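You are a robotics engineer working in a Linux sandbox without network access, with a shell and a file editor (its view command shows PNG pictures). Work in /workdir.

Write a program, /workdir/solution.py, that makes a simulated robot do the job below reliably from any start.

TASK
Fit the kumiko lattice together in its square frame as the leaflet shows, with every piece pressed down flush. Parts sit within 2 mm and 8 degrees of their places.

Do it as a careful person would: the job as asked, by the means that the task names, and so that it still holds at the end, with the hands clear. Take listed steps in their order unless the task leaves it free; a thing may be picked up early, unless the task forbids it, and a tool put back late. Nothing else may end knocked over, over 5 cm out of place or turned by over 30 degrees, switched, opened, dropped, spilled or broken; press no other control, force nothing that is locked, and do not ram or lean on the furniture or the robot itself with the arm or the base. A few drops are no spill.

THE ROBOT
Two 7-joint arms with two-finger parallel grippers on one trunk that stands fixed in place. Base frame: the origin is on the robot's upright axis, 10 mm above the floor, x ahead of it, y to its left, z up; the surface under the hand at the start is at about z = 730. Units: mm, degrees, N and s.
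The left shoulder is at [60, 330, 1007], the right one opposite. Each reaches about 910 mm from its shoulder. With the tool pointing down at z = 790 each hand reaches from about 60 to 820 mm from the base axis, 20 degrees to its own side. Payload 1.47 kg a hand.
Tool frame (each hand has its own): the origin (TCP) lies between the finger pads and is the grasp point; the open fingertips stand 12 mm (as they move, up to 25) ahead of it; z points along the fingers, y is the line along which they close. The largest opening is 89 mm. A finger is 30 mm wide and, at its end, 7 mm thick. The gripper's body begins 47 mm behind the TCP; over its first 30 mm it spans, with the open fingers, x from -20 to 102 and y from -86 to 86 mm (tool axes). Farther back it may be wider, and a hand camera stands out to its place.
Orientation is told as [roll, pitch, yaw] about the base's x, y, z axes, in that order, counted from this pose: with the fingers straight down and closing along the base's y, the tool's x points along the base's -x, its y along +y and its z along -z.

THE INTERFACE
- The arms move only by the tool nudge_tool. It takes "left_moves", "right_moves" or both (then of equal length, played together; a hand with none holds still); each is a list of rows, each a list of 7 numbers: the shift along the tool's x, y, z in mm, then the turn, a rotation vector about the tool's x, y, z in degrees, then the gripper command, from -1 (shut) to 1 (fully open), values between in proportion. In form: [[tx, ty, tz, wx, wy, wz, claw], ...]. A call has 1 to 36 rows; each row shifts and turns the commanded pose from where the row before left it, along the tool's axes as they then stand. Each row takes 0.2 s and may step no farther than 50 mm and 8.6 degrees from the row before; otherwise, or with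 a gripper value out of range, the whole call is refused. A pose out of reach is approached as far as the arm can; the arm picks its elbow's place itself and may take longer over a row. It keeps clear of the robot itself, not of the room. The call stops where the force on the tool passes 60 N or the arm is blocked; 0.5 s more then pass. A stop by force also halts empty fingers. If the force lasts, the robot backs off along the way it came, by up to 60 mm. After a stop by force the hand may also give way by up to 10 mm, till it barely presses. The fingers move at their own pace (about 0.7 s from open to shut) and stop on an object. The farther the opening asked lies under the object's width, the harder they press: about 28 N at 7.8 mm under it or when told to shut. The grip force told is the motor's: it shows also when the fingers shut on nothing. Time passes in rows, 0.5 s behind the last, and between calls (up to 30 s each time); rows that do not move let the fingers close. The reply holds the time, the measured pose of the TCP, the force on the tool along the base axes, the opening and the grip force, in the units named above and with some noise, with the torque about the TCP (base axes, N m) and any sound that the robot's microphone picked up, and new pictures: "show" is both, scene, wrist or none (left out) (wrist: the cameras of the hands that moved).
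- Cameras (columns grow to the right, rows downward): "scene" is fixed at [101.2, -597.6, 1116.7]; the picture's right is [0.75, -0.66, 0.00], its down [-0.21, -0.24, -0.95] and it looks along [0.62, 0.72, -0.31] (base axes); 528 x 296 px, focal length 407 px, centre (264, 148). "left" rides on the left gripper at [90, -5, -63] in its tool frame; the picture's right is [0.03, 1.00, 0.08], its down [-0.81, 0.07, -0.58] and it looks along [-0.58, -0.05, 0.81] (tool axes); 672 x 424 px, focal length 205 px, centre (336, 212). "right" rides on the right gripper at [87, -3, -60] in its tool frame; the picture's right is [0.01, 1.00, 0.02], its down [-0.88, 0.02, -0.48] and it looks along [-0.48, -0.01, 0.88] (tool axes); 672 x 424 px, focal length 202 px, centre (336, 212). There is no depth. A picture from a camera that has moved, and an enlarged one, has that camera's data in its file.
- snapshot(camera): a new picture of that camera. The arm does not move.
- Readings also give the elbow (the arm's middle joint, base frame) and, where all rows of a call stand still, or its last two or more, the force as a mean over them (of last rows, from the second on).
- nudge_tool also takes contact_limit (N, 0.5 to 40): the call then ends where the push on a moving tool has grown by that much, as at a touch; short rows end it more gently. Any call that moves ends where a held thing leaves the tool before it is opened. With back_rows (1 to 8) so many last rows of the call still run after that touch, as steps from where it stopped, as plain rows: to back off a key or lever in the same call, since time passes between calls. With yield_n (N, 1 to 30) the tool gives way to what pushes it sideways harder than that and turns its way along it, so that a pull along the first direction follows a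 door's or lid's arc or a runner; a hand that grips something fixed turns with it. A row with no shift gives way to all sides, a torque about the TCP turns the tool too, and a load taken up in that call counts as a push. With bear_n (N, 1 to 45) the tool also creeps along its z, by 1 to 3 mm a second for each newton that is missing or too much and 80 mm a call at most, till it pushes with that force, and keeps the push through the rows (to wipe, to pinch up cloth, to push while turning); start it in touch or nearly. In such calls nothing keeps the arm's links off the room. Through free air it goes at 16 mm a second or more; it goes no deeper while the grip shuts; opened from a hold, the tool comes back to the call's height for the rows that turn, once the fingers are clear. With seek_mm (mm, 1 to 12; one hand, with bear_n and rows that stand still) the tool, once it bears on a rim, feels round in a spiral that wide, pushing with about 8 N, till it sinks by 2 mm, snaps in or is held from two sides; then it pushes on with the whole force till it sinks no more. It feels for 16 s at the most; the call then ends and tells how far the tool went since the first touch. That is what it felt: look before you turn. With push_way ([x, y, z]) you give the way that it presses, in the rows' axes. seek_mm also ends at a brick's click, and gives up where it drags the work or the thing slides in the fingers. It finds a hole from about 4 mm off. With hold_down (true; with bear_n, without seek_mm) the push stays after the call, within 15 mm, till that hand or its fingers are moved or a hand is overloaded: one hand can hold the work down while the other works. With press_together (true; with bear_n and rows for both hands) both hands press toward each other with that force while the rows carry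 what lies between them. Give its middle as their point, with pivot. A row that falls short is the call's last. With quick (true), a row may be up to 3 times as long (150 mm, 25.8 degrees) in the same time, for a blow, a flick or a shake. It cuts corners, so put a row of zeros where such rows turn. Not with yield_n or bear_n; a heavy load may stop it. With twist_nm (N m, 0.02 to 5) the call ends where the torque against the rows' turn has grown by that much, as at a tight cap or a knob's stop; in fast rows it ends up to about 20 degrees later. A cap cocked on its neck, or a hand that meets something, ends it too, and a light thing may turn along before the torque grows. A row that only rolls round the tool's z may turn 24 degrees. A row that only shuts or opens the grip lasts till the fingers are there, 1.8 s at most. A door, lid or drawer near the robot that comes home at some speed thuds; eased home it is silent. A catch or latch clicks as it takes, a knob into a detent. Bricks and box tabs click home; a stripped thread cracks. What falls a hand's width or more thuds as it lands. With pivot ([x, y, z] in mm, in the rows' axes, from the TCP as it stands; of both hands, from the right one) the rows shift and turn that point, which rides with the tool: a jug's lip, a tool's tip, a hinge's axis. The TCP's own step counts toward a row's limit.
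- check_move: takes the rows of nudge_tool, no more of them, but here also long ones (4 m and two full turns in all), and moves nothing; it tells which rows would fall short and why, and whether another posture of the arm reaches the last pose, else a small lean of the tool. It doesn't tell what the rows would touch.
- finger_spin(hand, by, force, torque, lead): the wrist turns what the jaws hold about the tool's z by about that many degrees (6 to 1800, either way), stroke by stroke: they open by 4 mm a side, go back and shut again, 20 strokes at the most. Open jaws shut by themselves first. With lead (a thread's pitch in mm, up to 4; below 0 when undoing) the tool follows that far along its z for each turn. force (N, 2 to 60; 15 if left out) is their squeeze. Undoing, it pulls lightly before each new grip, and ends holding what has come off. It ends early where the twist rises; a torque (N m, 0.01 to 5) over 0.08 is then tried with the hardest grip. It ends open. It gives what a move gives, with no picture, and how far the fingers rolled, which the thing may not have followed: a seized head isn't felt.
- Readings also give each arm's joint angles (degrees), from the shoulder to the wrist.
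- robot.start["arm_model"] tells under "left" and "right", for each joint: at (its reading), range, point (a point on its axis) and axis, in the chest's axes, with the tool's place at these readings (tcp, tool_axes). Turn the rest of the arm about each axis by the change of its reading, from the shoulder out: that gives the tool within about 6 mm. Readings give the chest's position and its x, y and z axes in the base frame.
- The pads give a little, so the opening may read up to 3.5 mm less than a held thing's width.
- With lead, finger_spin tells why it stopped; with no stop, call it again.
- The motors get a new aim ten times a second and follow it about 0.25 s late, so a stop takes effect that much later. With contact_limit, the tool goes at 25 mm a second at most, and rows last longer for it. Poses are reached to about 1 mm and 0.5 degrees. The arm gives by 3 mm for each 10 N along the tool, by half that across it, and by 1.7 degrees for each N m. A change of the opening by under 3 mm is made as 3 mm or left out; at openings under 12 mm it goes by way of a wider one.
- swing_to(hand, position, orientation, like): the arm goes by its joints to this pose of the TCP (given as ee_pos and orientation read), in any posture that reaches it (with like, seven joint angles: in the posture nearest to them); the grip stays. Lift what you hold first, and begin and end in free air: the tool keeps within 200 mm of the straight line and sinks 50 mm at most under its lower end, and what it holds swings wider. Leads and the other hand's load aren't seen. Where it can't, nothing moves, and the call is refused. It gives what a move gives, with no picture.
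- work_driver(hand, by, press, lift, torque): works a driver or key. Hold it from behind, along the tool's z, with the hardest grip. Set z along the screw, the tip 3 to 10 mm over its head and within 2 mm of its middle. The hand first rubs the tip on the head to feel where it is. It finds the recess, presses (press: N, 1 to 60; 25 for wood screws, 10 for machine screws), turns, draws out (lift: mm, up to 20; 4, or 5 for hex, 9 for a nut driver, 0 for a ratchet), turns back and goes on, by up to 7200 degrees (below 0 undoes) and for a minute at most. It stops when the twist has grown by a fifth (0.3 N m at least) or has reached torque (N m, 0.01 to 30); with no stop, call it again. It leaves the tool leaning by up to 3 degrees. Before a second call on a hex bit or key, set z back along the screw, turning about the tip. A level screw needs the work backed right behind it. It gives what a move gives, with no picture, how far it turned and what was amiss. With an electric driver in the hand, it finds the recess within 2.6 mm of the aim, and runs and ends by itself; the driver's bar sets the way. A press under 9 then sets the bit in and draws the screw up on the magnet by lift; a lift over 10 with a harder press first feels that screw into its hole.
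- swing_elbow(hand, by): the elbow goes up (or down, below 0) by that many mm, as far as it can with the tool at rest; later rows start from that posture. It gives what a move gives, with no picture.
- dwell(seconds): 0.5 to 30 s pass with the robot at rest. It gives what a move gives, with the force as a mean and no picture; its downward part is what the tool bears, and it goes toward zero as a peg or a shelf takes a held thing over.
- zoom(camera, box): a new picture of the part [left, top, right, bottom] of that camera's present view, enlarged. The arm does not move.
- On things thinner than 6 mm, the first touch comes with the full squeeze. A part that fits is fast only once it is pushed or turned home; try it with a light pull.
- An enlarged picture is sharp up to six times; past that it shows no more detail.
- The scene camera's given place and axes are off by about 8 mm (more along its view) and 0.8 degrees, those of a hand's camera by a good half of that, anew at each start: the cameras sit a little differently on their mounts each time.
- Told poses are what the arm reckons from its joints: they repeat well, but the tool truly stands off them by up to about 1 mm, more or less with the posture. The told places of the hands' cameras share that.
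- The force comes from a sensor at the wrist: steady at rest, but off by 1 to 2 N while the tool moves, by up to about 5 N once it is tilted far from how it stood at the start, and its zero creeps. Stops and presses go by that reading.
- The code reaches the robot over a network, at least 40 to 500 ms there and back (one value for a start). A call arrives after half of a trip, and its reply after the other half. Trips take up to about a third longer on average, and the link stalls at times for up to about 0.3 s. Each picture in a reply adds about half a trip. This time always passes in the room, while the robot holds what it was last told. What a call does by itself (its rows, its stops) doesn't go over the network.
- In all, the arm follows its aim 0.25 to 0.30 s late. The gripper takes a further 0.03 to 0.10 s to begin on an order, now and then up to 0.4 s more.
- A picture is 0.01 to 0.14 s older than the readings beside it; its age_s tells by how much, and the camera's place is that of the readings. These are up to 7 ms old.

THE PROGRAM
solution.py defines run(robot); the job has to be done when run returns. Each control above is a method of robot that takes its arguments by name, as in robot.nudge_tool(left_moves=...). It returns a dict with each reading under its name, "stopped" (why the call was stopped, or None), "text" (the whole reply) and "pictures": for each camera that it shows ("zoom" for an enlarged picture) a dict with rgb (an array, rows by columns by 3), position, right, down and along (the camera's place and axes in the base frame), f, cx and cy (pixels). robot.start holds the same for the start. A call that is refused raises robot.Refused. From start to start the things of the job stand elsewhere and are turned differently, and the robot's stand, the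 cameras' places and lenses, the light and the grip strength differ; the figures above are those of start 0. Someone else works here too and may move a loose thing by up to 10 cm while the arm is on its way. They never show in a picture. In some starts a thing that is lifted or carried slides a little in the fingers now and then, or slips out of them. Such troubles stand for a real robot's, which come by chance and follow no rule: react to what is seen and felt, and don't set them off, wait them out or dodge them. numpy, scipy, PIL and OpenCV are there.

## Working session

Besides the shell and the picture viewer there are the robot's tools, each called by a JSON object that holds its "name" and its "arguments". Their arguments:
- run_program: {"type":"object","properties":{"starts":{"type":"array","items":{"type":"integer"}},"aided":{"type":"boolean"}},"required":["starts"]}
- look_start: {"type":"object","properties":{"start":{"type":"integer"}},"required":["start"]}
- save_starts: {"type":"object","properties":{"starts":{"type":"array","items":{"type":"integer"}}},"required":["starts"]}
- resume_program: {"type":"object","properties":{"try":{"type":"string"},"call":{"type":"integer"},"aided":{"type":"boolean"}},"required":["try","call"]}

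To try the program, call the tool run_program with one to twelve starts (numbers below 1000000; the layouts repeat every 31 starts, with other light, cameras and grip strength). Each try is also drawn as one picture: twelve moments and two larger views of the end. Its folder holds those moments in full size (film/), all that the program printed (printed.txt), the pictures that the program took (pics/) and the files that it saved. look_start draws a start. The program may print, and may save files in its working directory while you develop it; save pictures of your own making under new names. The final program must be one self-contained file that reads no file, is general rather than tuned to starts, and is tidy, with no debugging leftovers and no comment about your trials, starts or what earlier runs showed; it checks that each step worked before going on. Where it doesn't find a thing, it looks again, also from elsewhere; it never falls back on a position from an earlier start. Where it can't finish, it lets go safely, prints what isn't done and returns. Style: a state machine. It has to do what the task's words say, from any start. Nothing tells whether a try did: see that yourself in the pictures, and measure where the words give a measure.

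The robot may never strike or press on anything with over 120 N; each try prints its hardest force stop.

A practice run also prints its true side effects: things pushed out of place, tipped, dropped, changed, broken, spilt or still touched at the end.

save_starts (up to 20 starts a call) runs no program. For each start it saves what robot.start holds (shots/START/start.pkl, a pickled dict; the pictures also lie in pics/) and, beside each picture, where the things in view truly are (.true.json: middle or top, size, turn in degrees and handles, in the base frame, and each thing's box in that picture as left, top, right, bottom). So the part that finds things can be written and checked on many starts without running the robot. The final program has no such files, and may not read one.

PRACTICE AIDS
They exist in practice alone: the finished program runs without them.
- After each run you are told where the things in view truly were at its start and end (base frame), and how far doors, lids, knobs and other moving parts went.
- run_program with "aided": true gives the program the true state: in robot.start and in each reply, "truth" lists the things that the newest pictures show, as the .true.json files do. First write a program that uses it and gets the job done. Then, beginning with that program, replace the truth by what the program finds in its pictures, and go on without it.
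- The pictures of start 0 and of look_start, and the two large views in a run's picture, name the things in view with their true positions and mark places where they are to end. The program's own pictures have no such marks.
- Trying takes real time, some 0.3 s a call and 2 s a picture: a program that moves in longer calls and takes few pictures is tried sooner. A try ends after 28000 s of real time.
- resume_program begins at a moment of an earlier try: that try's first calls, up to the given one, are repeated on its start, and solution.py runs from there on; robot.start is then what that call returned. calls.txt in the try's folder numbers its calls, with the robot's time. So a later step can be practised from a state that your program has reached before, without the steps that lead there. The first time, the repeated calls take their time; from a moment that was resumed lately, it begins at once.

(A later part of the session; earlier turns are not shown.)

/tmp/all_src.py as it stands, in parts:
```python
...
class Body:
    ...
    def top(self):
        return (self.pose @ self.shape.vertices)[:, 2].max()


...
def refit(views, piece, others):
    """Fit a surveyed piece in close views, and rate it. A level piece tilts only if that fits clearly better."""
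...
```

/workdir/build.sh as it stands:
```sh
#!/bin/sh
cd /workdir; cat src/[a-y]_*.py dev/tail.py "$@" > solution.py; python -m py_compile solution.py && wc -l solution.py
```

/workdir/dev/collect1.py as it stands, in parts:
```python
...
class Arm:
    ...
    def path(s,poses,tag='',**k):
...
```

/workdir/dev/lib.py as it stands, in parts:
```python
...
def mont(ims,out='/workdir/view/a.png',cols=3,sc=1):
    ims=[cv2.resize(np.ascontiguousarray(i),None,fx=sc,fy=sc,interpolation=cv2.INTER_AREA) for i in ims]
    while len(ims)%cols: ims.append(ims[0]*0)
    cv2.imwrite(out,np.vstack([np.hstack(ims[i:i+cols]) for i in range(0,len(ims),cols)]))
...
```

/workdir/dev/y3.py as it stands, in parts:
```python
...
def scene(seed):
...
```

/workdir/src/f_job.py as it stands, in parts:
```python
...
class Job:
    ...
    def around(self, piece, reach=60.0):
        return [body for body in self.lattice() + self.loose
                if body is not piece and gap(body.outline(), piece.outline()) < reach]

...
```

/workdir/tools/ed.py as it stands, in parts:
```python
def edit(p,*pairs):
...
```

```bash
cd /workdir && cat src/e_plan.py
```

```text
# ---------------------------------------------------------------- planning

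# `pose` is in the frame's axes.
Place = namedtuple("Place", "step name kind stance pose")
# `hand` is in the piece's axes; `middle` is where the pads bear on it.
Grasp = namedtuple("Grasp", "cost hand middle width depth")
Pick = namedtuple("Pick", "cost hand opening spin")
Plan = namedtuple("Plan", "cost piece arm grasp pick target")
# The shut fingers come down at `hand` and slide the piece along by moving `way`.
Shove = namedtuple("Shove", "cost piece arm hand way")

# Where, on the table, both arms reach with ease.
HANDY = np.array([540.0, 0.0])
SHOVE_RUN_UP = 5.0
# A cross piece has pointed ends and topples easily.
SHOVE_COSTS = {"bar": 3.0, "cross": 14.0}
SPINS = {"bar": (0, 180), "cross": (0, 180), "diamond": range(0, 360, 90), "ring": range(0, 360, 15)}


def leaflet_places(unit):
    """Every piece's place, in the leaflet's order."""
    cell = PITCH * unit
    corners = [("far left", 1, 1), ("far right", 1, -1), ("near left", -1, 1), ("near right", -1, -1)]
    sides = [("far", 1, 0), ("near", -1, 0), ("left", 0, 1), ("right", 0, -1)]
    places = [Place(2, f"{name} long bar", "bar", NOTCH_UP, shift(x * cell / 2) @ turn(z=90)) for name, x, _ in sides[:2]]
    places += [Place(3, f"{name} long bar", "bar", NOTCH_DOWN, shift(y=y * cell / 2)) for name, _, y in sides[2:]]
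    for step, layer, stance, angle in ((4, "lower", NOTCH_UP, 45), (5, "upper", NOTCH_DOWN, -45)):
        places += [Place(step, f"{name} {layer} cross piece", "cross", stance,
                         shift(x * cell, y * cell) @ turn(z=angle * x * y)) for name, x, y in corners]
    places += [Place(6, f"{name} diamond", "diamond", 0, shift(x * cell, y * cell)) for name, x, y in sides]
    return places + [Place(7, "ring", "ring", 0, Pose())]


def finger_points(opening):
    """Points on the outsides of the two fingers, in the hand's axes."""
    points = [(x, y, z) for x in np.linspace(-15.3, 15.3, 7) for y, z in ((0, 0), (7.3, 0), (14, 12), (14, 24), (25, 42))]
    points += [(x, y, z) for x in (-15.3, 15.3) for z in range(6, 37, 6) for y in (0, 7.3, 14) if z > 10 or y < 10]
    points = np.array(points) + (0, opening / 2, -fingertip(opening))
    return np.array([points, points * (1, -1, 1)])


@functools.cache
def grasps(kind, shape):
    """Ways to hold a piece from above, the firmest, deepest and most upright first."""
    length, top = shape.high[0], shape.high[2]
    offsets = [0, 5, 10, 15, -8]
    if kind in STRIPS:
        offsets += [side * share * length for side in (-1, 1) for share in (0.45, 0.6, 0.72, 0.85, 1.0)]
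    pad = np.array([(x, 0, z) for x in range(-14, 15, 2) for z in np.arange(0.5, 22)])
    depths, found = (5.5, 9, 2 * top - 5.5, 2 * top - 2.5) if top > 7 else (2 * top - 1.5,), []
    for twist, lean, offset, depth in itertools.product((45, 0) if kind == "diamond" else (0,),
                                                        (0, 8, 15, 22, 29, 36, 43, 50, -10), offsets, depths):
        width = np.ptp((turn(z=-twist) @ shape.vertices)[:, 1])
        height = top - depth + FINGER_WIDTH / 2 * abs(np.sin(np.radians(lean)))
        tips = turn(z=twist) @ shift(offset, 0, height) @ turn(y=-lean)
        patch = (tips @ pad)[shape.contains(tips @ (pad + (0, width / 2 - 0.3, 0)))]
        if len(patch) >= 20:
            middle = patch.mean(0)
            reserve = (patch[:, 2] < top - min(9.5, top)).sum()
            cost = 60 / len(patch) + 25 / (reserve + 5) + (2 * top - depth - 2.5) / 5 + abs(lean) / 40 + norm(middle[:2]) / length
            found.append(Grasp(cost, tips @ shift(z=fingertip(width)), middle, width, depth))
    return sorted(found, key=lambda grasp: grasp.cost)


def feeling_round(shape, radius):
    """Offsets that rub a piece round in a widening spiral, turning and rocking it a little."""
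    share = np.linspace(0, 1, 35)
    reach, angle = radius * np.interp(share, (0, 0.1, 0.85, 1), (0, 0.6, 1, 0)), 2 * np.pi * 4 * share
    swings = np.degrees(0.6 * reach / max(shape.high[0], 45))
    return [shift(r * np.cos(a), r * np.sin(a)) @ turn(0, swing * np.sin(0.4 * a), swing * np.sin(0.65 * a))
            for r, a, swing in zip(reach, angle, swings)]


def handed_stance(stance, giver, spin):
    """The stance of a strip once it has been passed from one hand to the other."""
    return int(abs(wrap(stance + giver.side * (90 if spin else -90))))


def cheapest(options):
    return min(filter(None, options), key=lambda option: option.cost, default=None)


class Planner:
    """Finds the safest way to get a piece to its place. A cost is a rough measure of risk."""

    def __init__(self, arms, mat, lattice, loose, failed):
        self.arms, self.mat, self.loose, self.bodies, self.failed = arms, mat, loose, lattice + loose, failed

    def strain(self, arm, hand):
        """The cost of a hand pose; it is higher at spots where a hand has failed before."""
        if (hand @ BULK)[:, 2].min() < self.mat.pose.t[2] + 40:
            return np.inf
        return arm.strain(hand) + 2 * sum(norm((pose.t - hand.t)[:2]) < 10 for pose in self.failed)

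    def room(self, hand, opening, piece):
        """Each finger's clearance from everything but the piece."""
        points = (hand @ finger_points(opening)).reshape(-1, 3)
        room = np.full(len(points), 20.0)
        for body in self.bodies:
            if body is not piece and norm((body.pose.t - hand.t)[:2]) < norm(body.shape.high) + 45 + opening / 2:
                room = np.minimum(room, body.distance(points))
        return room.reshape(2, -1).min(1)

    def pick(self, arm, piece, grasp, spin, least_room=2.0):
        """How the arm can best take the grasp on the piece that way round, if it can.

        For reach or room the hand may roll a little, as a strip rocks square between the pads.
        """
        best = None
        for roll in (0, 10, -10, 18, -18, 26, -26) if piece.kind in STRIPS and piece.stance != ON_SIDE else (0,):
            hand = piece.pose @ turn(z=spin) @ shift(*grasp.middle) @ turn(x=roll) @ shift(*-grasp.middle) @ grasp.hand
            if arm.slack(hand) < -150 or best and best.cost < abs(roll) / 6 + 1:
                break
            strain, width = self.strain(arm, hand), grasp.width + grasp.depth * abs(np.sin(np.radians(roll)))
            if strain == np.inf or self.mat.height_of(hand @ finger_points(width + 5)).min() < 0.5:
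                continue
            room = self.room(hand, width, piece)
            margins = np.minimum(room / 2, 4.5)
            if room.min() > least_room and margins.sum() > max(3.5, 12 - width):
                centred = hand @ shift(y=(margins[0] - margins[1]) / 2)
                best = cheapest([best, Pick(strain + abs(roll) / 6 + 8 / room.min(), centred, width + margins.sum(), spin)])
        return best

    def best_pick(self, arm, piece, grasp):
        return cheapest(self.pick(arm, piece, grasp, spin) for spin in SPINS[piece.kind])

    def release_height(self, piece, hand, width):
        """How far above that pose the hand must stop for its fingers to open; None if the piece would not be in."""
        for height in np.linspace(0, max(0, 2 * piece.shape.high[2] - 5.3), 5):
            if self.room(hand.shifted(UP * (height + 1.5)), release_opening(width), piece).min() > 1.5:
                return height
        return None

    def put(self, arm, piece, grasp, goal):
        """The cost of the best way round to put the piece at the goal, and that pose of it."""
        options = [(self.strain(arm, goal @ turn(z=spin) @ grasp.hand), spin) for spin in SPINS[piece.kind]]
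        for strain, spin in sorted(options)[:2]:
            target = goal @ turn(z=spin)
            height = self.release_height(piece, target @ grasp.hand, grasp.width) if strain < np.inf else None
            if height is not None:
                return strain + height / (4 if piece.kind == "bar" else 12), target
        return np.inf, None

    def direct(self, pieces, goal, limit=np.inf):
        """The best plan that takes one of these like pieces to the goal in one grasp, if any."""
        best = None
        for grasp, arm in itertools.product(grasps(pieces[0].kind, pieces[0].shape), self.arms):
            if grasp.cost + 0.5 > limit:
                break
            strain, target = self.put(arm, pieces[0], grasp, goal)
            for piece in pieces:
                pick = grasp.cost + strain + 0.4 < limit and self.best_pick(arm, piece, grasp)
                if pick and grasp.cost + strain + pick.cost < limit:
                    limit = grasp.cost + strain + pick.cost
                    best = Plan(limit, piece, arm, grasp, pick, target)
        return best

    def free_spots(self, piece):
        """Copies of the piece at level, uncluttered places, those handiest to both arms first."""
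        half, spots = self.mat.half, []
        outlines = [body.outline() for body in self.bodies if body is not piece]
        for x, y, yaw in itertools.product(np.arange(-half[0] - 70, 60, 25), range(-300, 301, 30), (90, 0)):
            ground = -MAT_THICKNESS if x < -half[0] else 0
            pose = self.mat.pose @ shift(x, y, ground + piece.shape.high[2]) @ turn(z=yaw)
            spots.append((norm(pose.t[:2] - HANDY), ground, Body(piece.kind, piece.shape, pose, piece.stance)))
        for _, ground, spot in sorted(spots, key=lambda entry: entry[0]):
            beyond = self.mat.beyond(spot.pose @ spot.shape.vertices)
            level = beyond.min() > 18 if ground else beyond.max() < -18
            untried = all(norm((pose.t - spot.pose.t)[:2]) > 60 for pose in self.failed)
            if level and untried and all(gap(spot.outline(), outline) > 30 for outline in outlines):
                yield spot

    def relay(self, pieces, goal, limit=np.inf):
        """A plan that sets one of the pieces down where it can be taken afresh for the goal."""
        for spot in itertools.islice(self.free_spots(pieces[0]), 0, 30, 10):
            second = self.direct([spot], goal)
            first = second and self.direct(pieces, spot.pose, limit - second.cost)
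            if first:
                return first._replace(cost=first.cost + second.cost)
        return None

    def resting_place(self, arm, piece, grasp):
        """A free pose at which the arm can set down the piece that it holds."""
        for spot in self.free_spots(piece):
            cost, target = self.put(arm, piece, grasp, spot.pose)
            if cost < 1:
                return target
        raise Trouble("there is no room to set a piece down")

    def clearing(self, piece):
        """A plan that just moves the piece to a free and handy spot."""
        return cheapest(self.direct([piece], spot.pose) for spot in itertools.islice(self.free_spots(piece), 0, 30, 10))

    def turning(self, strip, stance):
        """A plan that takes the strip by one end, so that handing it over rolls it toward that stance."""
        options = []
        for grasp, arm, spin in itertools.product(grasps(strip.kind, strip.shape), self.arms, SPINS[strip.kind]):
            nearer = abs(handed_stance(strip.stance, arm, spin) - stance) < abs(strip.stance - stance)
            pick = nearer and -60 < grasp.middle[0] < -20 and grasp.hand.tilt() < 1 and self.pick(arm, strip, grasp, spin)
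            options.append(pick and Plan(grasp.cost + pick.cost, strip, arm, grasp, pick, None))
        return cheapest(options)

    def taking(self, piece, limit):
        """The cost of the best way just to take the piece, up to the limit."""
        for grasp, arm in itertools.product(grasps(piece.kind, piece.shape), self.arms):
            pick = grasp.cost + 0.5 < limit and self.best_pick(arm, piece, grasp)
            if pick:
                limit = min(limit, grasp.cost + pick.cost)
        return limit

    def shove(self, strip, lane, distance):
        """The best way to slide the strip that far along the x of `lane`, its pose either way round."""
        best, (length, _, top), way = None, strip.shape.high, lane.R[:, 0] * (distance + SHOVE_RUN_UP)
        for twist, skew, lean in itertools.product((0, 90, 180, 270), (0, 6, -6), (0, 10, 20, 35)):
            attitude = turn(z=twist + skew) @ turn(y=-lean)
            points = (attitude @ finger_points(0)).reshape(-1, 3)
            z = 3 - top - points[:, 2].min()
            front = points[points[:, 2] + z < top + 2, 0].max()
            edge = points[(points[:, 2] + z < top - 3) & (points[:, 0] > front - 12), 1]
            overhangs = attitude.R[0, 2] > 0.4
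            for cover, side, arm in itertools.product(() if overhangs or not len(edge) else (7, 5, 3), (-1, 1), self.arms):
                hand = lane @ shift(-length - SHOVE_RUN_UP - front, side * (cover - (side * edge).max()), z) @ attitude
                cost = self.strain(arm, hand) + self.strain(arm, hand.shifted(way)) + (lean + abs(skew)) / 30 + (7 - cover) / 5
                if cost < (best.cost if best else np.inf):
                    room = min(self.room(hand.shifted(way * share), 0, strip).min() for share in np.linspace(0, 1, 4))
                    best = cheapest([best, room > 1.8 and Shove(cost + 3 / room, strip, arm, hand, way)])
        return best

    def freeing(self, piece):
        """The best shove, of the piece or of a strip beside it, after which the piece is easier to take."""
        options, before = [], self.taking(piece, 12.0)
        strips = [body for body in self.loose
                  if body.kind in STRIPS and body.pose.tilt() < 4 and gap(body.outline(), piece.outline()) < 20]
        for strip, spin in itertools.product(strips if before > 4 else [], (0, 180)):
            home, lane = strip.pose, shift(*strip.pose.t) @ turn(z=strip.pose.yaw() + spin)
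            outlines = [body.outline() for body in self.bodies if body is not strip]
            least = [min(6, gap(strip.outline(), outline) - 1) for outline in outlines]
            for distance in (20, 35, 50, 70, 90):
                strip.pose = home.shifted(lane.R[:, 0] * distance)
                beyond = self.mat.beyond(strip.pose @ strip.shape.vertices)
                level = beyond.mean() < -12 if self.mat.beyond(home.t) < 0 else beyond.min() > 3
                free = level and all(gap(strip.outline(), outline) > limit for outline, limit in zip(outlines, least))
                after = self.taking(piece, min(before - 2, 5)) if free else np.inf
                strip.pose = home
                if not free:
                    break
                shove = after < min(before - 2, 5) and self.shove(strip, lane, distance)
                options.append(shove and shove._replace(cost=shove.cost + after + SHOVE_COSTS[strip.kind] + distance / 100))
        return cheapest(options)

    def next_move(self, pieces, goal):
        """The safest Plan or Shove toward getting one of these like pieces to the goal, if any."""
        best = self.direct(pieces, goal)
        if not best or best.cost > 4:
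            best = cheapest([best, self.relay(pieces, goal, best.cost if best else np.inf)])
        if not best or best.cost > SHOVE_COSTS.get(pieces[0].kind, 9) + 2:
            best = cheapest([best, *(self.freeing(piece) for piece in pieces)])
        return best
```

```bash
cd /workdir && cat src/f_job.py
```

```text
# ----------------------------------------------------------------- the job

USUAL_TOP = 775.0
# Where the left hand looks for the frame, till it sees it.
FIRST_LOOKS = [(580, 80, 1000), (520, -40, 1000), (560, 220, 1000)]
# Hand poses (offset from the frame's top, yaw, lean) from which the left camera is calibrated; the right mirrors them.
CALIBRATION_POSES = [((-75, 0, 55), 0, 25), ((-40, 60, 90), -85, 0), ((-80, 0, 100), 55, 10), ((-60, 20, 100), -25, 45)]
# Rounds of spots, from the frame's middle, that the left camera surveys; the right mirrors them.
SURVEY_ROUNDS = [[(-90, 110), (90, 110), (90, 320), (-90, 320)], [(0, 50), (0, 220), (0, 430), (-210, 360), (-210, 120)]]
# How far apart, along a strip, two hands hold it.
HAND_SPACING = 48.0
# A piece that is felt to stand less than this many mm proud is flush.
FLUSH = 1.5
SETBACKS_PER_PIECE = 6


class Job:
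    """The state machine: each state is a method that returns the next state.

    unfold > calibrate > gauge > survey > choose > ... > review > finish, and from choose:
      approach > grasp > carry > line_up > let_in > release > press > inspect   seats a piece,
      approach > grasp > set_down                                               moves it for a better grasp,
      approach > grasp > hand_over                                              rights a strip that has toppled,
      shove > survey                                                            frees one that is hemmed in.
    Trouble in any state leads to recover, and from there by set_down to a new survey.
    """

    def __init__(self, robot):
        self.robot = robot
        self.arms = [Arm(robot, "left"), Arm(robot, "right")]
        self.kit, self.frame, self.mat, self.loose = Kit(USUAL_UNIT), None, None, []
        self.sightings, self.surveyed = [], False
        self.todo, self.done = leaflet_places(USUAL_UNIT), []
        # The work in hand: which arm has which piece by which grasp, and the pose that it is to bring it to.
        self.arm, self.piece, self.hold, self.target = self.arms[0], None, None, None
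        self.place = self.plan = self.after_grasp = None
        self.tries, self.failed, self.setbacks, self.reviews = Counter(), [], 0, 0

    def run(self):
        state = self.unfold
        while state:
            try:
                log('STATE', state.__name__, self.place and self.place.name)
                state = state()
            except (Trouble, self.robot.Refused) as trouble:
                log('TROUBLE', trouble)
                print(f"Setback in {state.__name__}: {trouble}")
                self.setbacks += 1
                state = None if state == self.finish else self.finish if self.setbacks > SETBACKS_PER_PIECE else self.recover
        print(f"Not done: {', '.join(place.name for place in self.todo)}." if self.todo else "The lattice is complete.")

    # -- helpers

    def count(self, what, limit):
        self.tries[what] += 1
        if self.tries[what] > limit:
            raise Trouble(f"{what} did not succeed")

    def other(self, arm):
        return self.arms[1 - self.arms.index(arm)]

    def seated(self, place):
        return self.kit.body(place.kind, self.frame.pose @ place.pose, place.stance)

    def rail(self):
        """A point on top of the frame's near rail."""
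        return self.frame.pose @ (self.kit.unit * np.array([-(FRAME_IN + FRAME_OUT) / 2, 0, HEIGHT / 2]))

    def lattice(self):
        return [self.frame, *map(self.seated, self.done)]

    def around(self, piece, reach=60.0):
        return [body for body in self.lattice() + self.loose
                if body is not piece and gap(body.outline(), piece.outline()) < reach]

    def planner(self):
        return Planner(self.arms, self.mat, self.lattice(), self.loose, self.failed)

    def open_places(self):
        """The places that the leaflet's present step still has to fill."""
        return [place for place in self.todo if place.step == self.todo[0].step]

    def spare(self, piece):
        """Whether more loose pieces lie as this one does than there are places for."""
        like = [sum((thing.kind, thing.stance) == (piece.kind, piece.stance) for thing in things) for things in (self.loose, self.todo)]
        return like[0] > like[1]

    def goal(self, place, like):
        """A piece's pose in that place, the way round that is most like the given pose."""
        goals = [self.frame.pose @ place.pose @ turn(z=spin) for spin in SPINS[place.kind]]
        return min(goals, key=lambda goal: abs(wrap(goal.yaw() - like.yaw())))

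    def height(self):
        """How far the piece in hand hangs above its target."""
        return (self.target.inv() @ self.arm.pose @ self.hold.hand.inv()).t[2]

    def bring(self, arm, target):
        """Bring a hand and its load to the target, over everything, with the other hand out of the way."""
        self.other(arm).park()
        top = max(body.top() for body in [self.frame, *self.loose]) if self.mat else USUAL_TOP
        hang = max(-(arm.load @ pose.R[2]).min(initial=-29) for pose in (arm.pose, target))
        arm.travel(target, top + hang + 16, 30.0 if arm.load_width else 45.0)

    def look_at(self, piece):
        view = self.arm.look(piece.pose.t, 320 if piece.shape.high[0] < 60 else 205)
        return self.mat.balance(view, [self.frame])

    def adopt_calibration(self, top=None):
        """Take the kit's size, the frame's pose and the cameras' seats from the sightings; returns their misses."""
        unit, pose, (self.arms[0].mount, self.arms[1].mount), misses = calibrate(self.sightings, top)
        log('cal', unit * 206, pose.six(), misses)
        self.kit, self.todo = Kit(unit), leaflet_places(unit)
        self.frame = self.kit.body("frame", pose)
        return misses

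    def fit_lattice(self, views, others, pose, spread=1.5, slop=0.15):
        """Fit the frame and the seated pieces, starting from that pose; returns whether they were seen."""
        before, level = self.frame.pose, self.mat.pose.t[2] + (FRAME_HEIGHT - HEIGHT / 2) * self.kit.unit
        self.frame.pose = shift(*pose.t[:2], level) @ turn(z=before.yaw() + wrap(pose.yaw() - before.yaw(), 90))
        seen = fit(views, self.lattice(), others, (spread, spread, 1.5, 0.2, 0.2, spread / 2), slop=slop) > 0.42
        if not seen:
            self.frame.pose = before
        return seen

    def take(self, arm, piece, hold):
        """Shut the arm's fingers on the piece; returns whether it is now the piece in hand."""
        taken = arm.take(hold.width, hold.hand.inv() @ piece.shape.vertices)
        if taken:
            self.arm, self.piece, self.hold = arm, piece, hold
        return taken

    def let_go(self):
        self.arm.let_go()
        self.piece.pose = self.target
        self.arm.rise(self.hold.depth + 4)

    # -- states: getting to know the scene

    def unfold(self):
        for arm in self.arms:
            arm.unwind()
            arm.straighten()
        return self.calibrate

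    def calibrate(self):
        """Measure the empty frame from many sides, and with it how the cameras sit on the hands."""
        self.sightings = []

        def sight(arm, pose):
            self.bring(arm, arm.drawn_in(pose.shifted(UP * 6 * self.setbacks), 20))
            view = arm.look()
            frame = self.kit.body("frame", spot_frame(view, self.kit.unit, USUAL_TOP + np.arange(-40, 41, 10)))
            fit([view], [frame], [], (4, 4, 6, 0.7, 0.7, 2))
            if fit([view], [frame], [], (3, 3, 4, 0.7, 0.7, 1.5)) < 0.42:
                return None
            seen = view.pose.inv() @ frame.pose
            self.sightings.append((self.arms.index(arm), view.told, Pose(seen.R, seen.t / self.kit.unit)))
            return frame.pose

        rough = next(filter(None, (sight(self.arms[0], hand_pose(spot, 0, 25)) for spot in FIRST_LOOKS)), None)
        if not rough:
            raise Trouble("the frame is not to be seen")
        for arm, (offset, yaw, lean) in itertools.product(self.arms, CALIBRATION_POSES):
            sight(arm, hand_pose(np.r_[rough.t[:2], USUAL_TOP] + np.multiply(offset, (1, arm.side, 1)), yaw * arm.side, lean))
        while min(sum(sighting[0] == hand for sighting in self.sightings) for hand in (0, 1)) >= 3:
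            misses = self.adopt_calibration()
            if misses.max() < 1.8:
                return self.gauge
            del self.sightings[misses.argmax()]
        raise Trouble("the pictures of the frame disagree")

    def gauge(self):
        """Feel how high the frame's top is, which the pictures tell least well."""
        self.arm = max(self.arms, key=lambda arm: arm.slack(shift(*self.rail())))
        self.bring(self.arm, hand_pose(self.rail() + UP * 60))
        proud = self.arm.press(self.rail(), force=5.0)
        if abs(proud) > 6:
            raise Trouble("the frame is not felt where it was seen")
        self.adopt_calibration(self.rail()[2] + proud)
        return self.survey

    def survey(self):
        """Find the mat, the frame and the loose pieces; look from more sides if any are missing."""
        views, centre = [], self.frame.pose.t
        for spots in SURVEY_ROUNDS:
            for arm, (x, y) in itertools.product(reversed(self.arms), spots):
                spot = centre + (x - 8 * self.setbacks, y * arm.side, 0)
                arm.asked_opening = FULL_OPENING
                self.bring(arm, arm.drawn_in(hand_pose(spot + (-60, 0, 220), 0, 20), 20))
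                views.append(arm.look(spot - UP * 10, 340))
            if not self.mat:
                self.mat = find_mat(views, self.frame, centre[2] - (FRAME_HEIGHT - HEIGHT / 2) * self.kit.unit)
                for arm in self.arms:
                    arm.obstacles = [self.mat.leaflet]
            near = sorted(views, key=lambda view: norm(view.pose.t - centre))[:4]
            guesses = itertools.chain([self.frame.pose], (spot_frame(view, self.kit.unit, centre[2:]) for view in near))
            if not any(self.fit_lattice(near, [], guess, 3.0, 0.8) for guess in guesses):
                raise Trouble("the frame is not to be seen")
            known = self.lattice()
            for view in views:
                self.mat.balance(view, known)
            self.loose = find_pieces(views, self.kit, self.mat, known, map(self.seated, self.open_places()))
            log('found', len(self.loose), [(p.kind[0], p.stance, round(float(p.info), 2)) for p in self.loose[-3:]], [(p.kind[0], p.stance, round(float(p.info), 2)) for p in REJ[:2]]); REJ.clear()
            if not missing(known + self.loose):
                break
        self.loose += find_strays(views, self.kit, self.mat, known + self.loose)
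        self.surveyed = True
        return self.choose

    def choose(self):
        """Decide what to do next."""
        if not self.todo:
            return self.review
        self.count("getting hold of a piece", 10)
        planner, places = self.planner(), self.open_places()
        if self.arm.load_width:
            self.target = planner.resting_place(self.arm, self.piece, self.hold)
            return self.set_down
        if not self.surveyed:
            return self.survey
        kind, stance = places[0].kind, places[0].stance
        on_frame = [piece for piece in self.loose if gap(piece.outline(), self.frame.outline()) < -4]
        pieces = on_frame or [piece for piece in self.loose if piece.kind == kind and (piece.stance == stance or self.spare(piece))]
        ready = [piece for piece in pieces if (piece.kind, piece.stance) == (kind, stance)]
        if not pieces:
            raise Trouble(f"no piece for the {places[0].name} is to be seen")
        for place, piece in itertools.product(places, ready):
            if (abs((self.goal(place, piece.pose).inv() @ piece.pose).six()) < (3, 3, 4, 8, 8, 8)).all():
                self.loose.remove(piece)
                self.place, self.arm = place, max(self.arms, key=lambda arm: arm.slack(piece.pose))
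                return self.press
        for place in places if ready else []:
            goal = self.frame.pose @ place.pose
            self.place, self.plan = place, planner.next_move(ready, goal)
            if isinstance(self.plan, Shove):
                return self.shove
            if self.plan:
                self.after_grasp = self.carry if norm(self.plan.target.t - goal.t) < 1 else self.set_down
                return self.approach
        for piece in sorted((piece for piece in pieces if piece not in ready), key=lambda piece: piece.stance != ON_SIDE):
            self.plan = piece.kind == kind and planner.turning(piece, stance) or planner.clearing(piece)
            if self.plan:
                self.after_grasp = self.set_down if self.plan.target else self.hand_over
                return self.approach
        raise Trouble(f"there is no way to take a piece for the {places[0].name}")

    # -- states: getting hold of a piece

    def shove(self):
        """Slide a strip along its length with the shut fingertips."""
        _, _, self.arm, hand, way = self.plan
        log('plan', desc(self.plan))
        self.failed.append(hand)
        self.arm.asked_opening = 0.0
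        self.bring(self.arm, hand.shifted(UP * 40))
        if self.arm.touch(hand.shifted(UP * 30), step=4.0) or self.arm.touch(hand, 3.0) and self.arm.pose.t[2] > hand.t[2] + 3:
            raise Trouble("the fingers landed on something")
        self.arm.touch(hand.shifted(way), 4.0, 4.0)
        self.arm.move(self.arm.pose.shifted(-2 * direction(way)))
        self.arm.rise(30)
        return self.survey

    def approach(self):
        """Hover over the piece and see exactly how it and its neighbours lie."""
        self.count("grasping", 8)
        _, piece, self.arm, grasp, planned, self.target = self.plan
        log('plan', desc(self.plan))
        self.arm.asked_opening = planned.opening
        self.bring(self.arm, planned.hand.shifted(UP * (grasp.depth + 18)))
        view = self.look_at(piece)
        for neighbour in self.around(piece, 22):
            if neighbour in self.loose:
                refit([view], neighbour, self.around(neighbour), self.mat)
        rating = refit([view], piece, self.around(piece), self.mat)
        log('RES seen %.2f' % rating)
        if rating < SEEN - 0.1:
            raise Trouble("the piece is not where it was")
        pick = self.planner().pick(self.arm, piece, grasp, planned.spin, least_room=1.5)
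        if not pick or pick.cost > planned.cost + 2.5 or norm((planned.hand.inv() @ pick.hand).six()) > 20:
            return self.choose
        self.plan = self.plan._replace(pick=pick)
        return self.grasp

    def grasp(self):
        """Feel down beside the piece and shut the fingers on it."""
        _, piece, arm, grasp, pick, _ = self.plan
        arm.asked_opening = pick.opening
        arm.move(pick.hand.shifted(UP * (grasp.depth + 14)))
        if not arm.touch(pick.hand.shifted(UP * (grasp.depth + 3)), 3.0, 4.0):
            arm.touch(pick.hand, 3.0)
        short = grasp.hand.inv() @ grasp.middle - arm.pose.inv() @ piece.pose @ turn(z=pick.spin) @ grasp.middle
        hold = grasp._replace(hand=grasp.hand @ shift(short[0], 0, short[2]))
        blocked = arm.pose.t[2] - pick.hand.t[2] > max(2, grasp.depth / 4)
        if blocked or not self.take(arm, piece, hold):
            log('NOTE grasp missed', blocked)
            self.failed.append(pick.hand)
            arm.rise(grasp.depth + 4)
            return self.choose
        self.loose.remove(piece)
        arm.move(arm.pose.shifted(UP * 8), step=4.0)
        askew = piece.kind in STRIPS and arm.opening > grasp.width + 0.9
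        return self.choose if askew and self.tries["grasping"] < 3 else self.after_grasp

    def set_down(self):
        """Lay the piece in hand on a free spot."""
        hand = self.target @ self.hold.hand
        self.bring(self.arm, hand.shifted(UP * 26))
        self.arm.touch(hand.shifted(UP * 12), step=4.0)
        if not self.arm.touch(hand.shifted(-UP * 12)) or self.height() > 11:
            raise Trouble("the piece did not come to rest")
        self.let_go()
        self.loose.append(self.piece)
        return self.choose

    def hand_over(self):
        """Roll a strip by a quarter turn, by passing it between hands that stand at right angles."""
        giver, taker, meeting = self.arm, self.other(self.arm), shift(HANDY[0] - self.hold.middle[0], 0, self.frame.top() + 55)
        self.bring(giver, meeting @ turn(x=-45 * giver.side) @ self.hold.hand)
        stance = handed_stance(self.piece.stance, giver, self.plan.pick.spin)
        strip = self.kit.body(self.piece.kind, giver.pose @ self.hold.hand.inv() @ turn(x=90 * giver.side), stance)
        _, width, height = 2 * strip.shape.high
        middle = np.array([self.hold.middle[0] + HAND_SPACING, 0, 0])
        hold = Grasp(0, shift(middle[0], 0, 2 - height / 2 + fingertip(width)), middle, width, height - 2)
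        taker.asked_opening = width + 16
        taker.travel(strip.pose @ hold.hand @ shift(z=90))
        taker.move(strip.pose @ hold.hand @ shift(z=30))
        if taker.touch(strip.pose @ hold.hand, 4.0, 3.0) or not self.take(taker, strip, hold):
            taker.move(taker.pose @ shift(z=90))
            raise Trouble("the other hand missed the strip")
        giver.let_go()
        giver.move(giver.pose @ shift(z=20), giver.pose @ shift(z=90), step=20.0)
        self.surveyed = False
        return self.choose

    # -- states: seating a piece

    def carry(self):
        hand, rim = self.target @ self.hold.hand, HEIGHT * self.kit.unit
        self.bring(self.arm, hand.shifted(UP * (rim + 16)))
        self.arm.touch(hand.shifted(UP * (rim + 5)), step=4.0)
        return self.line_up

    def line_up(self):
        """See the lattice, and how the piece sits in the hand, in the same pictures."""
        self.count("letting the piece in", 3)
        arm, piece = self.arm, self.piece
        piece.pose = arm.pose @ self.hold.hand.inv()
        views = [arm.look(), arm.look(piece.pose.t + arm.pose.R[:, 0] * (45 if piece.kind == "bar" else 8), 420)]
        if not self.fit_lattice(views, [piece], self.frame.pose):
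            raise Trouble("the frame is not where it was")
        slid, pads = self.kit.body(piece.kind, piece.pose.shifted(-3 * UP), piece.stance), arm.pose @ shift(z=-18)
        firm = fit(views, [piece], self.lattice(), (1.5, 0.5, 1, 0.5, 0.8, 0.4), axes=pads)
        if fit(views, [slid], self.lattice(), (5, 0.5, 4.5, 0.5, 3, 0.4), axes=pads) > firm + 0.05:
            piece.pose = slid.pose
        self.hold, self.target = self.hold._replace(hand=piece.pose.inv() @ arm.pose), self.goal(self.place, piece.pose)
        log('held vs plan', (self.plan.grasp.hand @ self.hold.hand.inv()).six(), 'off', (self.target.inv() @ piece.pose).six())
        return self.let_in

    def let_in(self):
        """Lower the piece by touch; where it lands on an edge, feel round for the way in."""
        arm, rim = self.arm, HEIGHT * self.kit.unit

        def hand(height, offset=Pose()):
            return self.target @ shift(z=height) @ offset @ self.hold.hand

        low = self.planner().release_height(self.piece, hand(0), self.hold.width)
        low = min(self.hold.depth, rim if low is None else low)
        enough = min(low + 3, rim - 3.2)
        if self.height() > rim + 3:
            arm.move(hand(rim + 2), step=1.5)
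        arm.touch(hand(low), step=1.5)
        log('RES sank to', (self.target.inv() @ arm.pose @ self.hold.hand.inv()).six(), low, enough)
        for radius in (1.6, 2.0, 2.5):
            if self.height() > enough:
                arm.bear([hand(self.height(), offset) for offset in feeling_round(self.piece.shape, radius)], 2.5)
                log('RES wiggle', radius, (self.target.inv() @ arm.pose @ self.hold.hand.inv()).six())
        return self.line_up if self.height() > enough else self.release

    def release(self):
        """Let go. A lower bar is first centred in its slots, since its notches guide the upper ones."""
        if (self.piece.kind, self.piece.stance) == ("bar", NOTCH_UP):
            for _ in range(2):
                self.arm.bear([self.target @ shift(z=self.height()) @ self.hold.hand] * 3, 3.0)
        self.let_go()
        return self.press

    def press(self):
        """Press the piece down and feel that it is flush; in doubt, compare it with the frame's rail."""
        arm, piece = self.arm, self.seated(self.place)
        opening = 0.0 if piece.kind in STRIPS else 2 * (RING_IN - 1.5) * self.kit.unit
        self.other(arm).park()
        for share in (-0.55, 0.55) if piece.kind == "bar" or (piece.kind, piece.stance) == ("cross", NOTCH_UP) else (0,):
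            point = piece.pose @ (piece.shape.high * (share, 0, 1))
            proud = arm.press(point, opening)
            if FLUSH < proud < 5:
                proud = arm.press(point, opening, 20.0) - arm.press(self.rail())
            if proud > FLUSH:
                piece.pose = piece.pose.shifted(UP * max(proud, 5))
                self.loose.append(piece)
                return self.choose
        return self.inspect

    def inspect(self):
        """See that the piece sits in its place."""
        arm, piece = self.arm, self.seated(self.place)
        arm.asked_opening = FULL_OPENING
        arm.travel(arm.drawn_in(hand_pose(piece.pose.t + UP * 60, arm.pose.yaw(), 15) @ shift(-35)), arm.pose.t[2])
        view = self.look_at(piece)
        self.fit_lattice([view], [piece], self.frame.pose)
        piece, swing = self.seated(self.place), np.degrees(1.5 / piece.shape.high[0])
        rating = fit_piece([view], piece, self.lattice(), (0.5, 0.5, 2, 1, swing, swing / 2), 0.15)
        log('RES inspect', (self.seated(self.place).pose.inv() @ piece.pose).six(), '%.2f' % rating)
        if rating < SEEN - 0.1 or norm(piece.pose.t - self.seated(self.place).pose.t) > 4:
            raise Trouble(f"the {self.place.name} is not in its place")
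        self.todo.remove(self.place)
        self.done.append(self.place)
        self.tries, self.failed, self.setbacks = Counter(), [], 0
        return self.choose

    # -- states: setbacks and the end

    def recover(self):
        """Draw the hands out of the work and bring the arms back into their usual posture."""
        self.tries, self.surveyed = Counter(), False
        self.failed.append(self.arm.pose)
        for arm in (self.arm, self.other(self.arm)):
            if arm.pose.t[2] < USUAL_TOP + 150:
                stuck = arm.touch(arm.pose.shifted(UP * 30), 8.0, 3.0)
                if stuck and arm.load_width:
                    arm.let_go()
                arm.follow([arm.drawn_in(arm.pose.shifted((0, 30 * arm.side, 100)))])
        for arm in (self.other(self.arm), self.arm):
            arm.straighten()
        return self.choose if self.mat else self.calibrate

    def review(self):
        """See that every piece is still in its place."""
        self.reviews += 1
        self.bring(self.arm, self.arm.drawn_in(hand_pose(self.frame.pose.t + (-60, 0, 150), 0, 20), 20))
        view = self.look_at(self.frame)
        self.fit_lattice([view], [], self.frame.pose)
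        shares = [colour_share([view], piece, [self.frame]) for piece in map(self.seated, self.done)]
        log('NOTE review', np.sort(shares)[:4])
        self.todo = sorted((place for place, share in zip(self.done, shares) if share < 0.25), key=lambda place: place.step)
        self.done = [place for place in self.done if place not in self.todo]
        return self.survey if self.todo and self.reviews < 3 else self.finish

    def finish(self):
        """Lay down anything that is still held, and take the hands away."""
        for arm in (self.arm, self.other(self.arm)):
            if arm.load_width:
                arm.touch(arm.pose.shifted(UP * (self.mat.pose.t[2] - arm.pose.t[2])), step=4.0)
                arm.let_go()
                arm.rise(20)
            arm.park()


def run(robot):
    Job(robot).run()
```

```bash
cd /workdir && ls dev tools runs | head -150 && cat dev/y3.py dev/y1.py dev/lay.py /tmp/sum.py tools/ed.py
```

```text
dev:
base0.py
base1.py
cal.pkl
cal2.pkl
collect1.py
fit0.py
lay.py
lib.py
t1.py
t2.py
t3.py
t4.py
t5.py
tail.py
tv.py
u1.py
u2.py
u3.py
u4.py
u5.py
u6.py
u7.py
u8.py
v.py
w1.py
w2.py
x1.pkl
y1.py
y2.py
y3.py
y4.py

runs:
002_start1
003_start0
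004_start0
005_start0
006_start0
008_start10
008_start11
008_start3
008_start4
008_start5
008_start62
009_start1
010_start124
010_start125
010_start126
010_start127
010_start128
010_start129
010_start130
010_start131
010_start132
010_start133
010_start134
010_start135
011_start1
012_start126
012_start128
012_start130
013_start125
013_start126
013_start128
013_start130
014_start155
014_start156
014_start157
014_start158
014_start159
014_start160
014_start161
014_start162
014_start163
014_start164
014_start165
014_start166
017_start193
017_start196
017_start197

tools:
ed.py
ev.py
lg.sh
mont.py
sm.py
# planner coverage on (jittered) layouts: y3.py seed0 seed1
from lay import *
class A(Arm):
    def __init__(s,n): s.name=n;s.load=np.zeros((0,3));s.side=1 if n=='left' else -1;s.shoulder=np.array([60.,330*s.side,1007])
arms=[A('left'),A('right')]
def desc(p):
    if isinstance(p,Shove): return 'SHOVE %s%d %s w%d t%d c%.1f'%(p.piece.kind[0],p.piece.stance,p.arm.name[0].upper(),p.way[0],p.hand.tilt(),p.cost)
    g=p.grasp;ro=norm(((p.piece.pose@turn(z=p.pick.spin)@g.hand).inv()@p.pick.hand).six()[3:]);return '%s l%d d%d m%d%s c%.1f'%(p.arm.name[0].upper(),round(g.hand.tilt()),g.depth,g.middle[0],' r%.0f'%ro if ro>1 else '',p.cost)
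def scene(seed):
    d=f'/workdir/runs/010_start{124+seed%12}';u,fr,mo=pickle.load(open(d+'/cal.pkl','rb'));kit=Kit(u);fr=kit.body('frame',Pose.of(fr))
    mp,half,P=pickle.load(open(d+'/found.pkl','rb'));mat=Mat(Pose.of(mp),half);loose=[kit.body(k,Pose.of(p),st) for k,st,p in P]
    rng=np.random.default_rng(seed)
    for b in loose*2 if seed>=12 else []:
        if b.pose.tilt()>3: continue
        for _ in range(6):
            old=b.pose;b.pose=old.shifted([*rng.normal(0,10,2),0])@turn(z=rng.normal(0,2.5 if b.kind=='bar' else 8))
            if all(gap(b.outline(),o.outline())>1.5 for o in [fr]+loose if o is not b) and (mat.beyond(b.pose.t)<-6 if mat.beyond(old.t)<0 else mat.beyond(b.pose@b.shape.vertices).min()>1): break
            b.pose=old
    return kit,mat,fr,loose
if __name__=='__main__':
 for seed in range(int(sys.argv[1]),int(sys.argv[2])):
    kit,mat,fr,loose=scene(seed);lat=[fr];out=[];t=time.time()
    for a in arms: a.obstacles=[mat.leaflet]
    for place in leaflet_places(kit.unit):
        c=[p for p in loose if (p.kind,p.stance)==(place.kind,place.stance)];goal=fr.pose@place.pose;o=[];show=False
        for _ in range(4):
            p=Planner(arms,mat,lat,loose,[]).next_move(c,goal)
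            if not p: break
            show|=p.cost>5
            if isinstance(p,Shove): p.piece.pose=p.piece.pose.shifted(p.way*(1-SHOVE_RUN_UP/norm(p.way)));o.append(desc(p));p=None;continue
            ds=desc(p);p.piece.pose=p.target
            if norm(p.target.t-goal.t)<1: o.append(ds);break
            o.append('RELAY '+ds);p=None;show=True
        q=p.piece if p else c[0]
        if not p: o.append('FAIL');show=True;cv2.imwrite(f'/tmp/fail{seed}.png',top(lat[:1]+loose,mat,f'{seed} {place.name}'));q.pose=goal
        if show: out.append(''.join(w[0] for w in place.name.split())+': '+' > '.join(o))
        loose.remove(q);lat.append(q)
    print(seed,'%.0fs'%(time.time()-t),' | '.join(out),flush=True)
# survey dataset from the 014 runs: all rated candidates with features
from lay import *
import re
def nums(t): return [float(x) for x in re.findall(r'-?\d+\.?\d*(?:e[-+]?\d+)?',t)]
def survey_of(d,k=0):
    L=open(d+'/log.txt').read().split('\n');c=nums([l for l in L if '] cal ' in l][-1].split('cal')[1]);kit=Kit(c[0]/206);fr=kit.body('frame',Pose.of(np.array(c[1:7])))
    ns=[int(l[1:].split(']')[0]) for l in L if '] found' in l];R=runviews(d)
    V0=[mkview(r) for r in [r for r in R if r['n']<=ns[0]][-8:]];mat=find_mat(V0,fr,fr.pose.t[2]-18*kit.unit)
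    V=[mkview(r) for r in [r for r in R if r['n']<=ns[k]][-8:]] if k else V0
    return kit,fr,mat,[mat.balance(v,[fr]) for v in V]
if __name__=='__main__':
  for s in map(int,sys.argv[1:]):
    d=f'/workdir/runs/014_start{s}';kit,fr,mat,V=survey_of(d);REJ.clear();t=time.time();P=find_pieces(V,kit,mat,[fr])
    pickle.dump((kit.unit,fr.pose.six(),mat.pose.six(),mat.half,[[(b.kind,b.stance,b.pose.six(),b.info) for b in X] for X in (P,REJ)]),open(d+'/sv.pkl','wb'))
    print(s,'%.0fs'%(time.time()-t),[(b.kind[0],b.stance,round(float(b.info),2),(mat.pose.inv()@b.pose.t).round().astype(int).tolist()[:2],int(mat.beyond(b.pose.t)),int(b.pose.yaw()-mat.pose.yaw())) for b in REJ[:3]])
# offline layouts from the saved truths (first 16 things) + mat from the survey dataset
from lib import *
def layout(s,rng=None):
    T={}
    for c in ('scene','left','right'):
        for x in json.load(open(f'/workdir/shots/{s}/pics/000_{c}.true.json'))['things']: T[tuple(x['centre'])]=x
    T=list(T.values());F=[x for x in T if 'frame' in x['name']][0];u=F['size'][0]/206;kit=Kit(u)
    level=F['foot_top_z'][0]
    fr=kit.body('frame',shift(*F['centre'][:2],level+18*u)@turn(z=wrap(F['yaw'],90)))
    d=f'/workdir/runs/010_start{124+s%31}';u0,f0,_=pickle.load(open(d+'/cal.pkl','rb'));mp,half,P=pickle.load(open(d+'/found.pkl','rb'))
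    mp=np.array(mp);mp[2]=level;mp[:2]+=fr.pose.t[:2]-f0[:2];mat=Mat(Pose.of(mp),half);loose=[]
    for x in T:
        k=KN.get(x['name'],'ring' if 'ring' in x['name'] else None)
        if k:
            st=180 if x['tilt']>135 and k in STRIPS else 90 if 45<x['tilt']<135 else 0
            z=level+8*u if abs(x['foot_top_z'][0]-level)<2 else x['centre'][2]
            loose.append(kit.body(k,shift(*x['centre'][:2],z)@turn(z=x['yaw']),st));loose[-1].tilt=x['tilt']
    return kit,mat,fr,loose
def top(bodies,mat=None,label='',sc=.55,extra=()):
    im=np.full((int(480*sc),int(1100*sc),3),255,np.uint8);P=lambda p:((np.c_[550-p[:,1],900-p[:,0]])*sc*16).astype(np.int32)
    if mat: cv2.polylines(im,[P(mat.pose@np.c_[rectangle(-mat.half[0],mat.half[0],-mat.half[1],mat.half[1]),np.zeros(4)])],True,(150,150,150),1,cv2.LINE_AA,4)
    for b in bodies: cv2.fillConvexPoly(im,P(b.outline()),{'frame':(90,90,120),'diamond':(0,160,0),'ring':(0,0,200)}.get(b.kind,{0:(0,140,255),180:(200,80,0),90:(255,0,255)}[b.stance]),cv2.LINE_AA,4)
    cv2.putText(im,label,(5,18),0,.6,(0,0,0),1);return im
if __name__=='__main__':
    ims=[]
    for s in map(int,sys.argv[1:]):
        kit,mat,fr,loose=layout(s);ims.append(top([fr]+loose,mat,f'{s} n={len(loose)} u={kit.unit:.2f}',.36))
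        print(s,[(b.kind,b.tilt) for b in loose if 2<b.tilt<178],end=' ')
    mont(ims,cols=4)
import sys,re
for l in sys.stdin:
    h=l.split(' ',2);P=h[-1].strip().split(' | ')
    print(h[0],h[1],'R',l.count('RELAY'),[p for p in P if 'FAIL' in p or 'SHOVE' in p or any(float(c)>7 for c in re.findall(r' c(\d+\.\d)',p)) or ' d5' in p or ' d9' in p or ' r' in p[6:]])
def edit(p,*pairs):
    p='/workdir/'+p;s=open(p).read()
    for a,b in pairs:
        if isinstance(a,tuple):
            i=s.index(a[0]);j=s.index(a[1],i);s=s[:i]+b+s[j:]
        else:
            assert s.count(a)==1,(p,a,s.count(a));s=s.replace(a,b)
    open(p,'w').write(s)
```

View /workdir/start0/pics/000_scene.png

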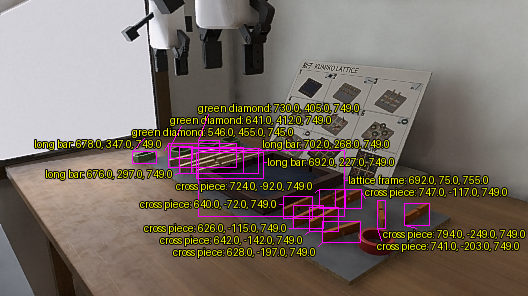

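```bash
cd /workdir && cat dev/lib.py && python - <<'E'
import sys;sys.path.insert(0,'tools')
from ed import edit
edit('src/f_job.py',("refit([view], neighbour, self.around(neighbour), self.mat)","refit([view], neighbour, self.around(neighbour))"),("refit([view], piece, self.around(piece), self.mat)","refit([view], piece, self.around(piece))"))
E
./build.sh; cd dev; python - <<'E'
from y3 import *
ims=[]
for s in range(12):
    kit,mat,fr,loose=scene(s);ims.append(top([fr]+loose,mat,f'{s}',.42))
mont(ims,cols=3)
E
```

```text
import os;os.environ["OMP_NUM_THREADS"]=os.environ["OPENBLAS_NUM_THREADS"]="1"
import glob,pickle,time,sys,json
src=''.join(open(f).read() for f in sorted(glob.glob('/workdir/src/[a-y]_*.py')))
open('/tmp/all_src.py','w').write(src)
exec(compile(src,'/tmp/all_src.py','exec'))
np.set_printoptions(precision=2,suppress=True,linewidth=200)
def rgb8(v): return (255*v.image**(1/2.2)).clip(0,255).astype(np.uint8)[:,:,::-1].copy()
def draw(v,bodies,sc=1,others=()):
    im=cv2.resize(rgb8(v),None,fx=sc,fy=sc,interpolation=cv2.INTER_CUBIC)
    m=cv2.resize(v.mask([v.gripper]).astype(np.uint8),None,fx=sc,fy=sc)
    cv2.drawContours(im,cv2.findContours(m,cv2.RETR_LIST,cv2.CHAIN_APPROX_SIMPLE)[0],-1,(255,128,0),1)
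    for b in bodies:
        p=visible_edges(v,b,[*bodies,*others])[0]
        if len(p):
            for q in (v.project(p)+.5)*sc-.5: cv2.circle(im,tuple((q*16).astype(int)),10,(255,255,0),-1,cv2.LINE_AA,4)
    return im[::-1,::-1]
def mont(ims,out='/workdir/view/a.png',cols=3,sc=1):
    ims=[cv2.resize(np.ascontiguousarray(i),None,fx=sc,fy=sc,interpolation=cv2.INTER_AREA) for i in ims]
    while len(ims)%cols: ims.append(ims[0]*0)
    cv2.imwrite(out,np.vstack([np.hstack(ims[i:i+cols]) for i in range(0,len(ims),cols)]))
def recview(r,mount=Pose()): return View(r['pic'],mount,Body('gripper',gripper_shape(r['open']),Pose(r['R'],r['p'])))
KN={'long bar':'bar','cross piece':'cross','green diamond':'diamond'}
def truth_bodies(T,u):
    out=[]
    for x in T[1:]:
        k=KN.get(x['name'],'ring' if 'ring' in x['name'] else None)
        if k is None: continue
        st=180 if x['tilt']>90 and k in('bar','cross') else 0
        out.append(Body(k,Shape(PRISMS[k],u,st),shift(*x['centre'])@turn(z=x['yaw']),st))
    return out
def loadall(f):
    out=[]
    with open(f,'rb') as h:
        while True:
            try: out.append(pickle.load(h))
            except Exception: return out
def runviews(d):
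    R=loadall(d+'/views.pkl');P=sorted([f for f in glob.glob(d+'/pics/*.png') if not f.split('/')[-1].startswith('000_')],key=lambda f:int(f.split('/')[-1].split('_')[0]))
    for r,f in zip(R,P[-len(R):] if len(P)>len(R) else P): r['file']=f
    return R
def mkview(r):
    pic=dict(r['pic'],rgb=cv2.imread(r['file'])[:,:,::-1]);v=View(pic,Pose.of(r['mount']),Body('gripper',gripper_shape(r['open']),Pose.of(r['pose'])));v.n=r['n'];return v
NS=[]
def log(*a): print(*a)
1679 solution.py
```

View /workdir/view/a.png

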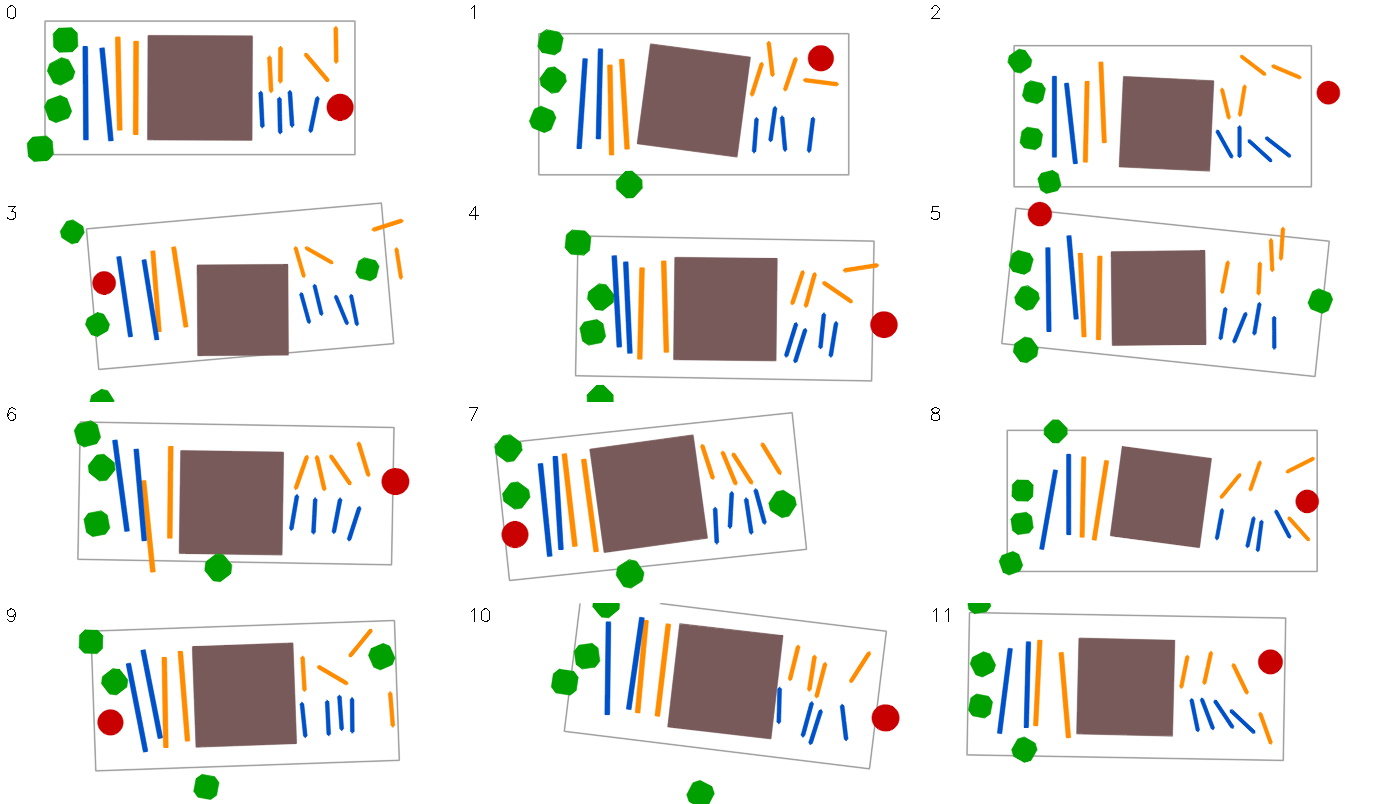

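```bash
cd /workdir && ls runs/011_start1 runs/011_start1/film | head -40; python - <<'E'
import json
d=json.load(open('/workdir/shots/1/pics/000_scene.true.json'))
print(d.keys()); print(d['things'][0]); print(d['things'][1]); print({k:v for k,v in d.items() if k!='things'})
E
```

```text
runs/011_start1:
calls.txt
film
film.png
fits.pkl
log.txt
pics
printed.txt
solution.py
views.pkl

runs/011_start1/film:
00_0s.png
01_14s.png
02_32s.png
03_53s.png
04_64s.png
05_80s.png
06_93s.png
07_106s.png
08_119s.png
09_138s.png
10_145s.png
11_147s.png
dict_keys(['time_s', 'things'])
{'name': 'lattice frame', 'centre': [662.0, -1.0, 758.0], 'size': [240.0, 240.0, 30.0], 'yaw': -98.0, 'tilt': 0, 'foot_top_z': [743.0, 773.0], 'box': [219, 158, 319, 201]}
{'name': 'long bar', 'centre': [654.0, 164.0, 753.0], 'size': [214.0, 9.0, 19.0], 'yaw': 4.0, 'tilt': 0, 'foot_top_z': [743.0, 762.0], 'box': [212, 158, 263, 175]}
{'time_s': 0.0}
```

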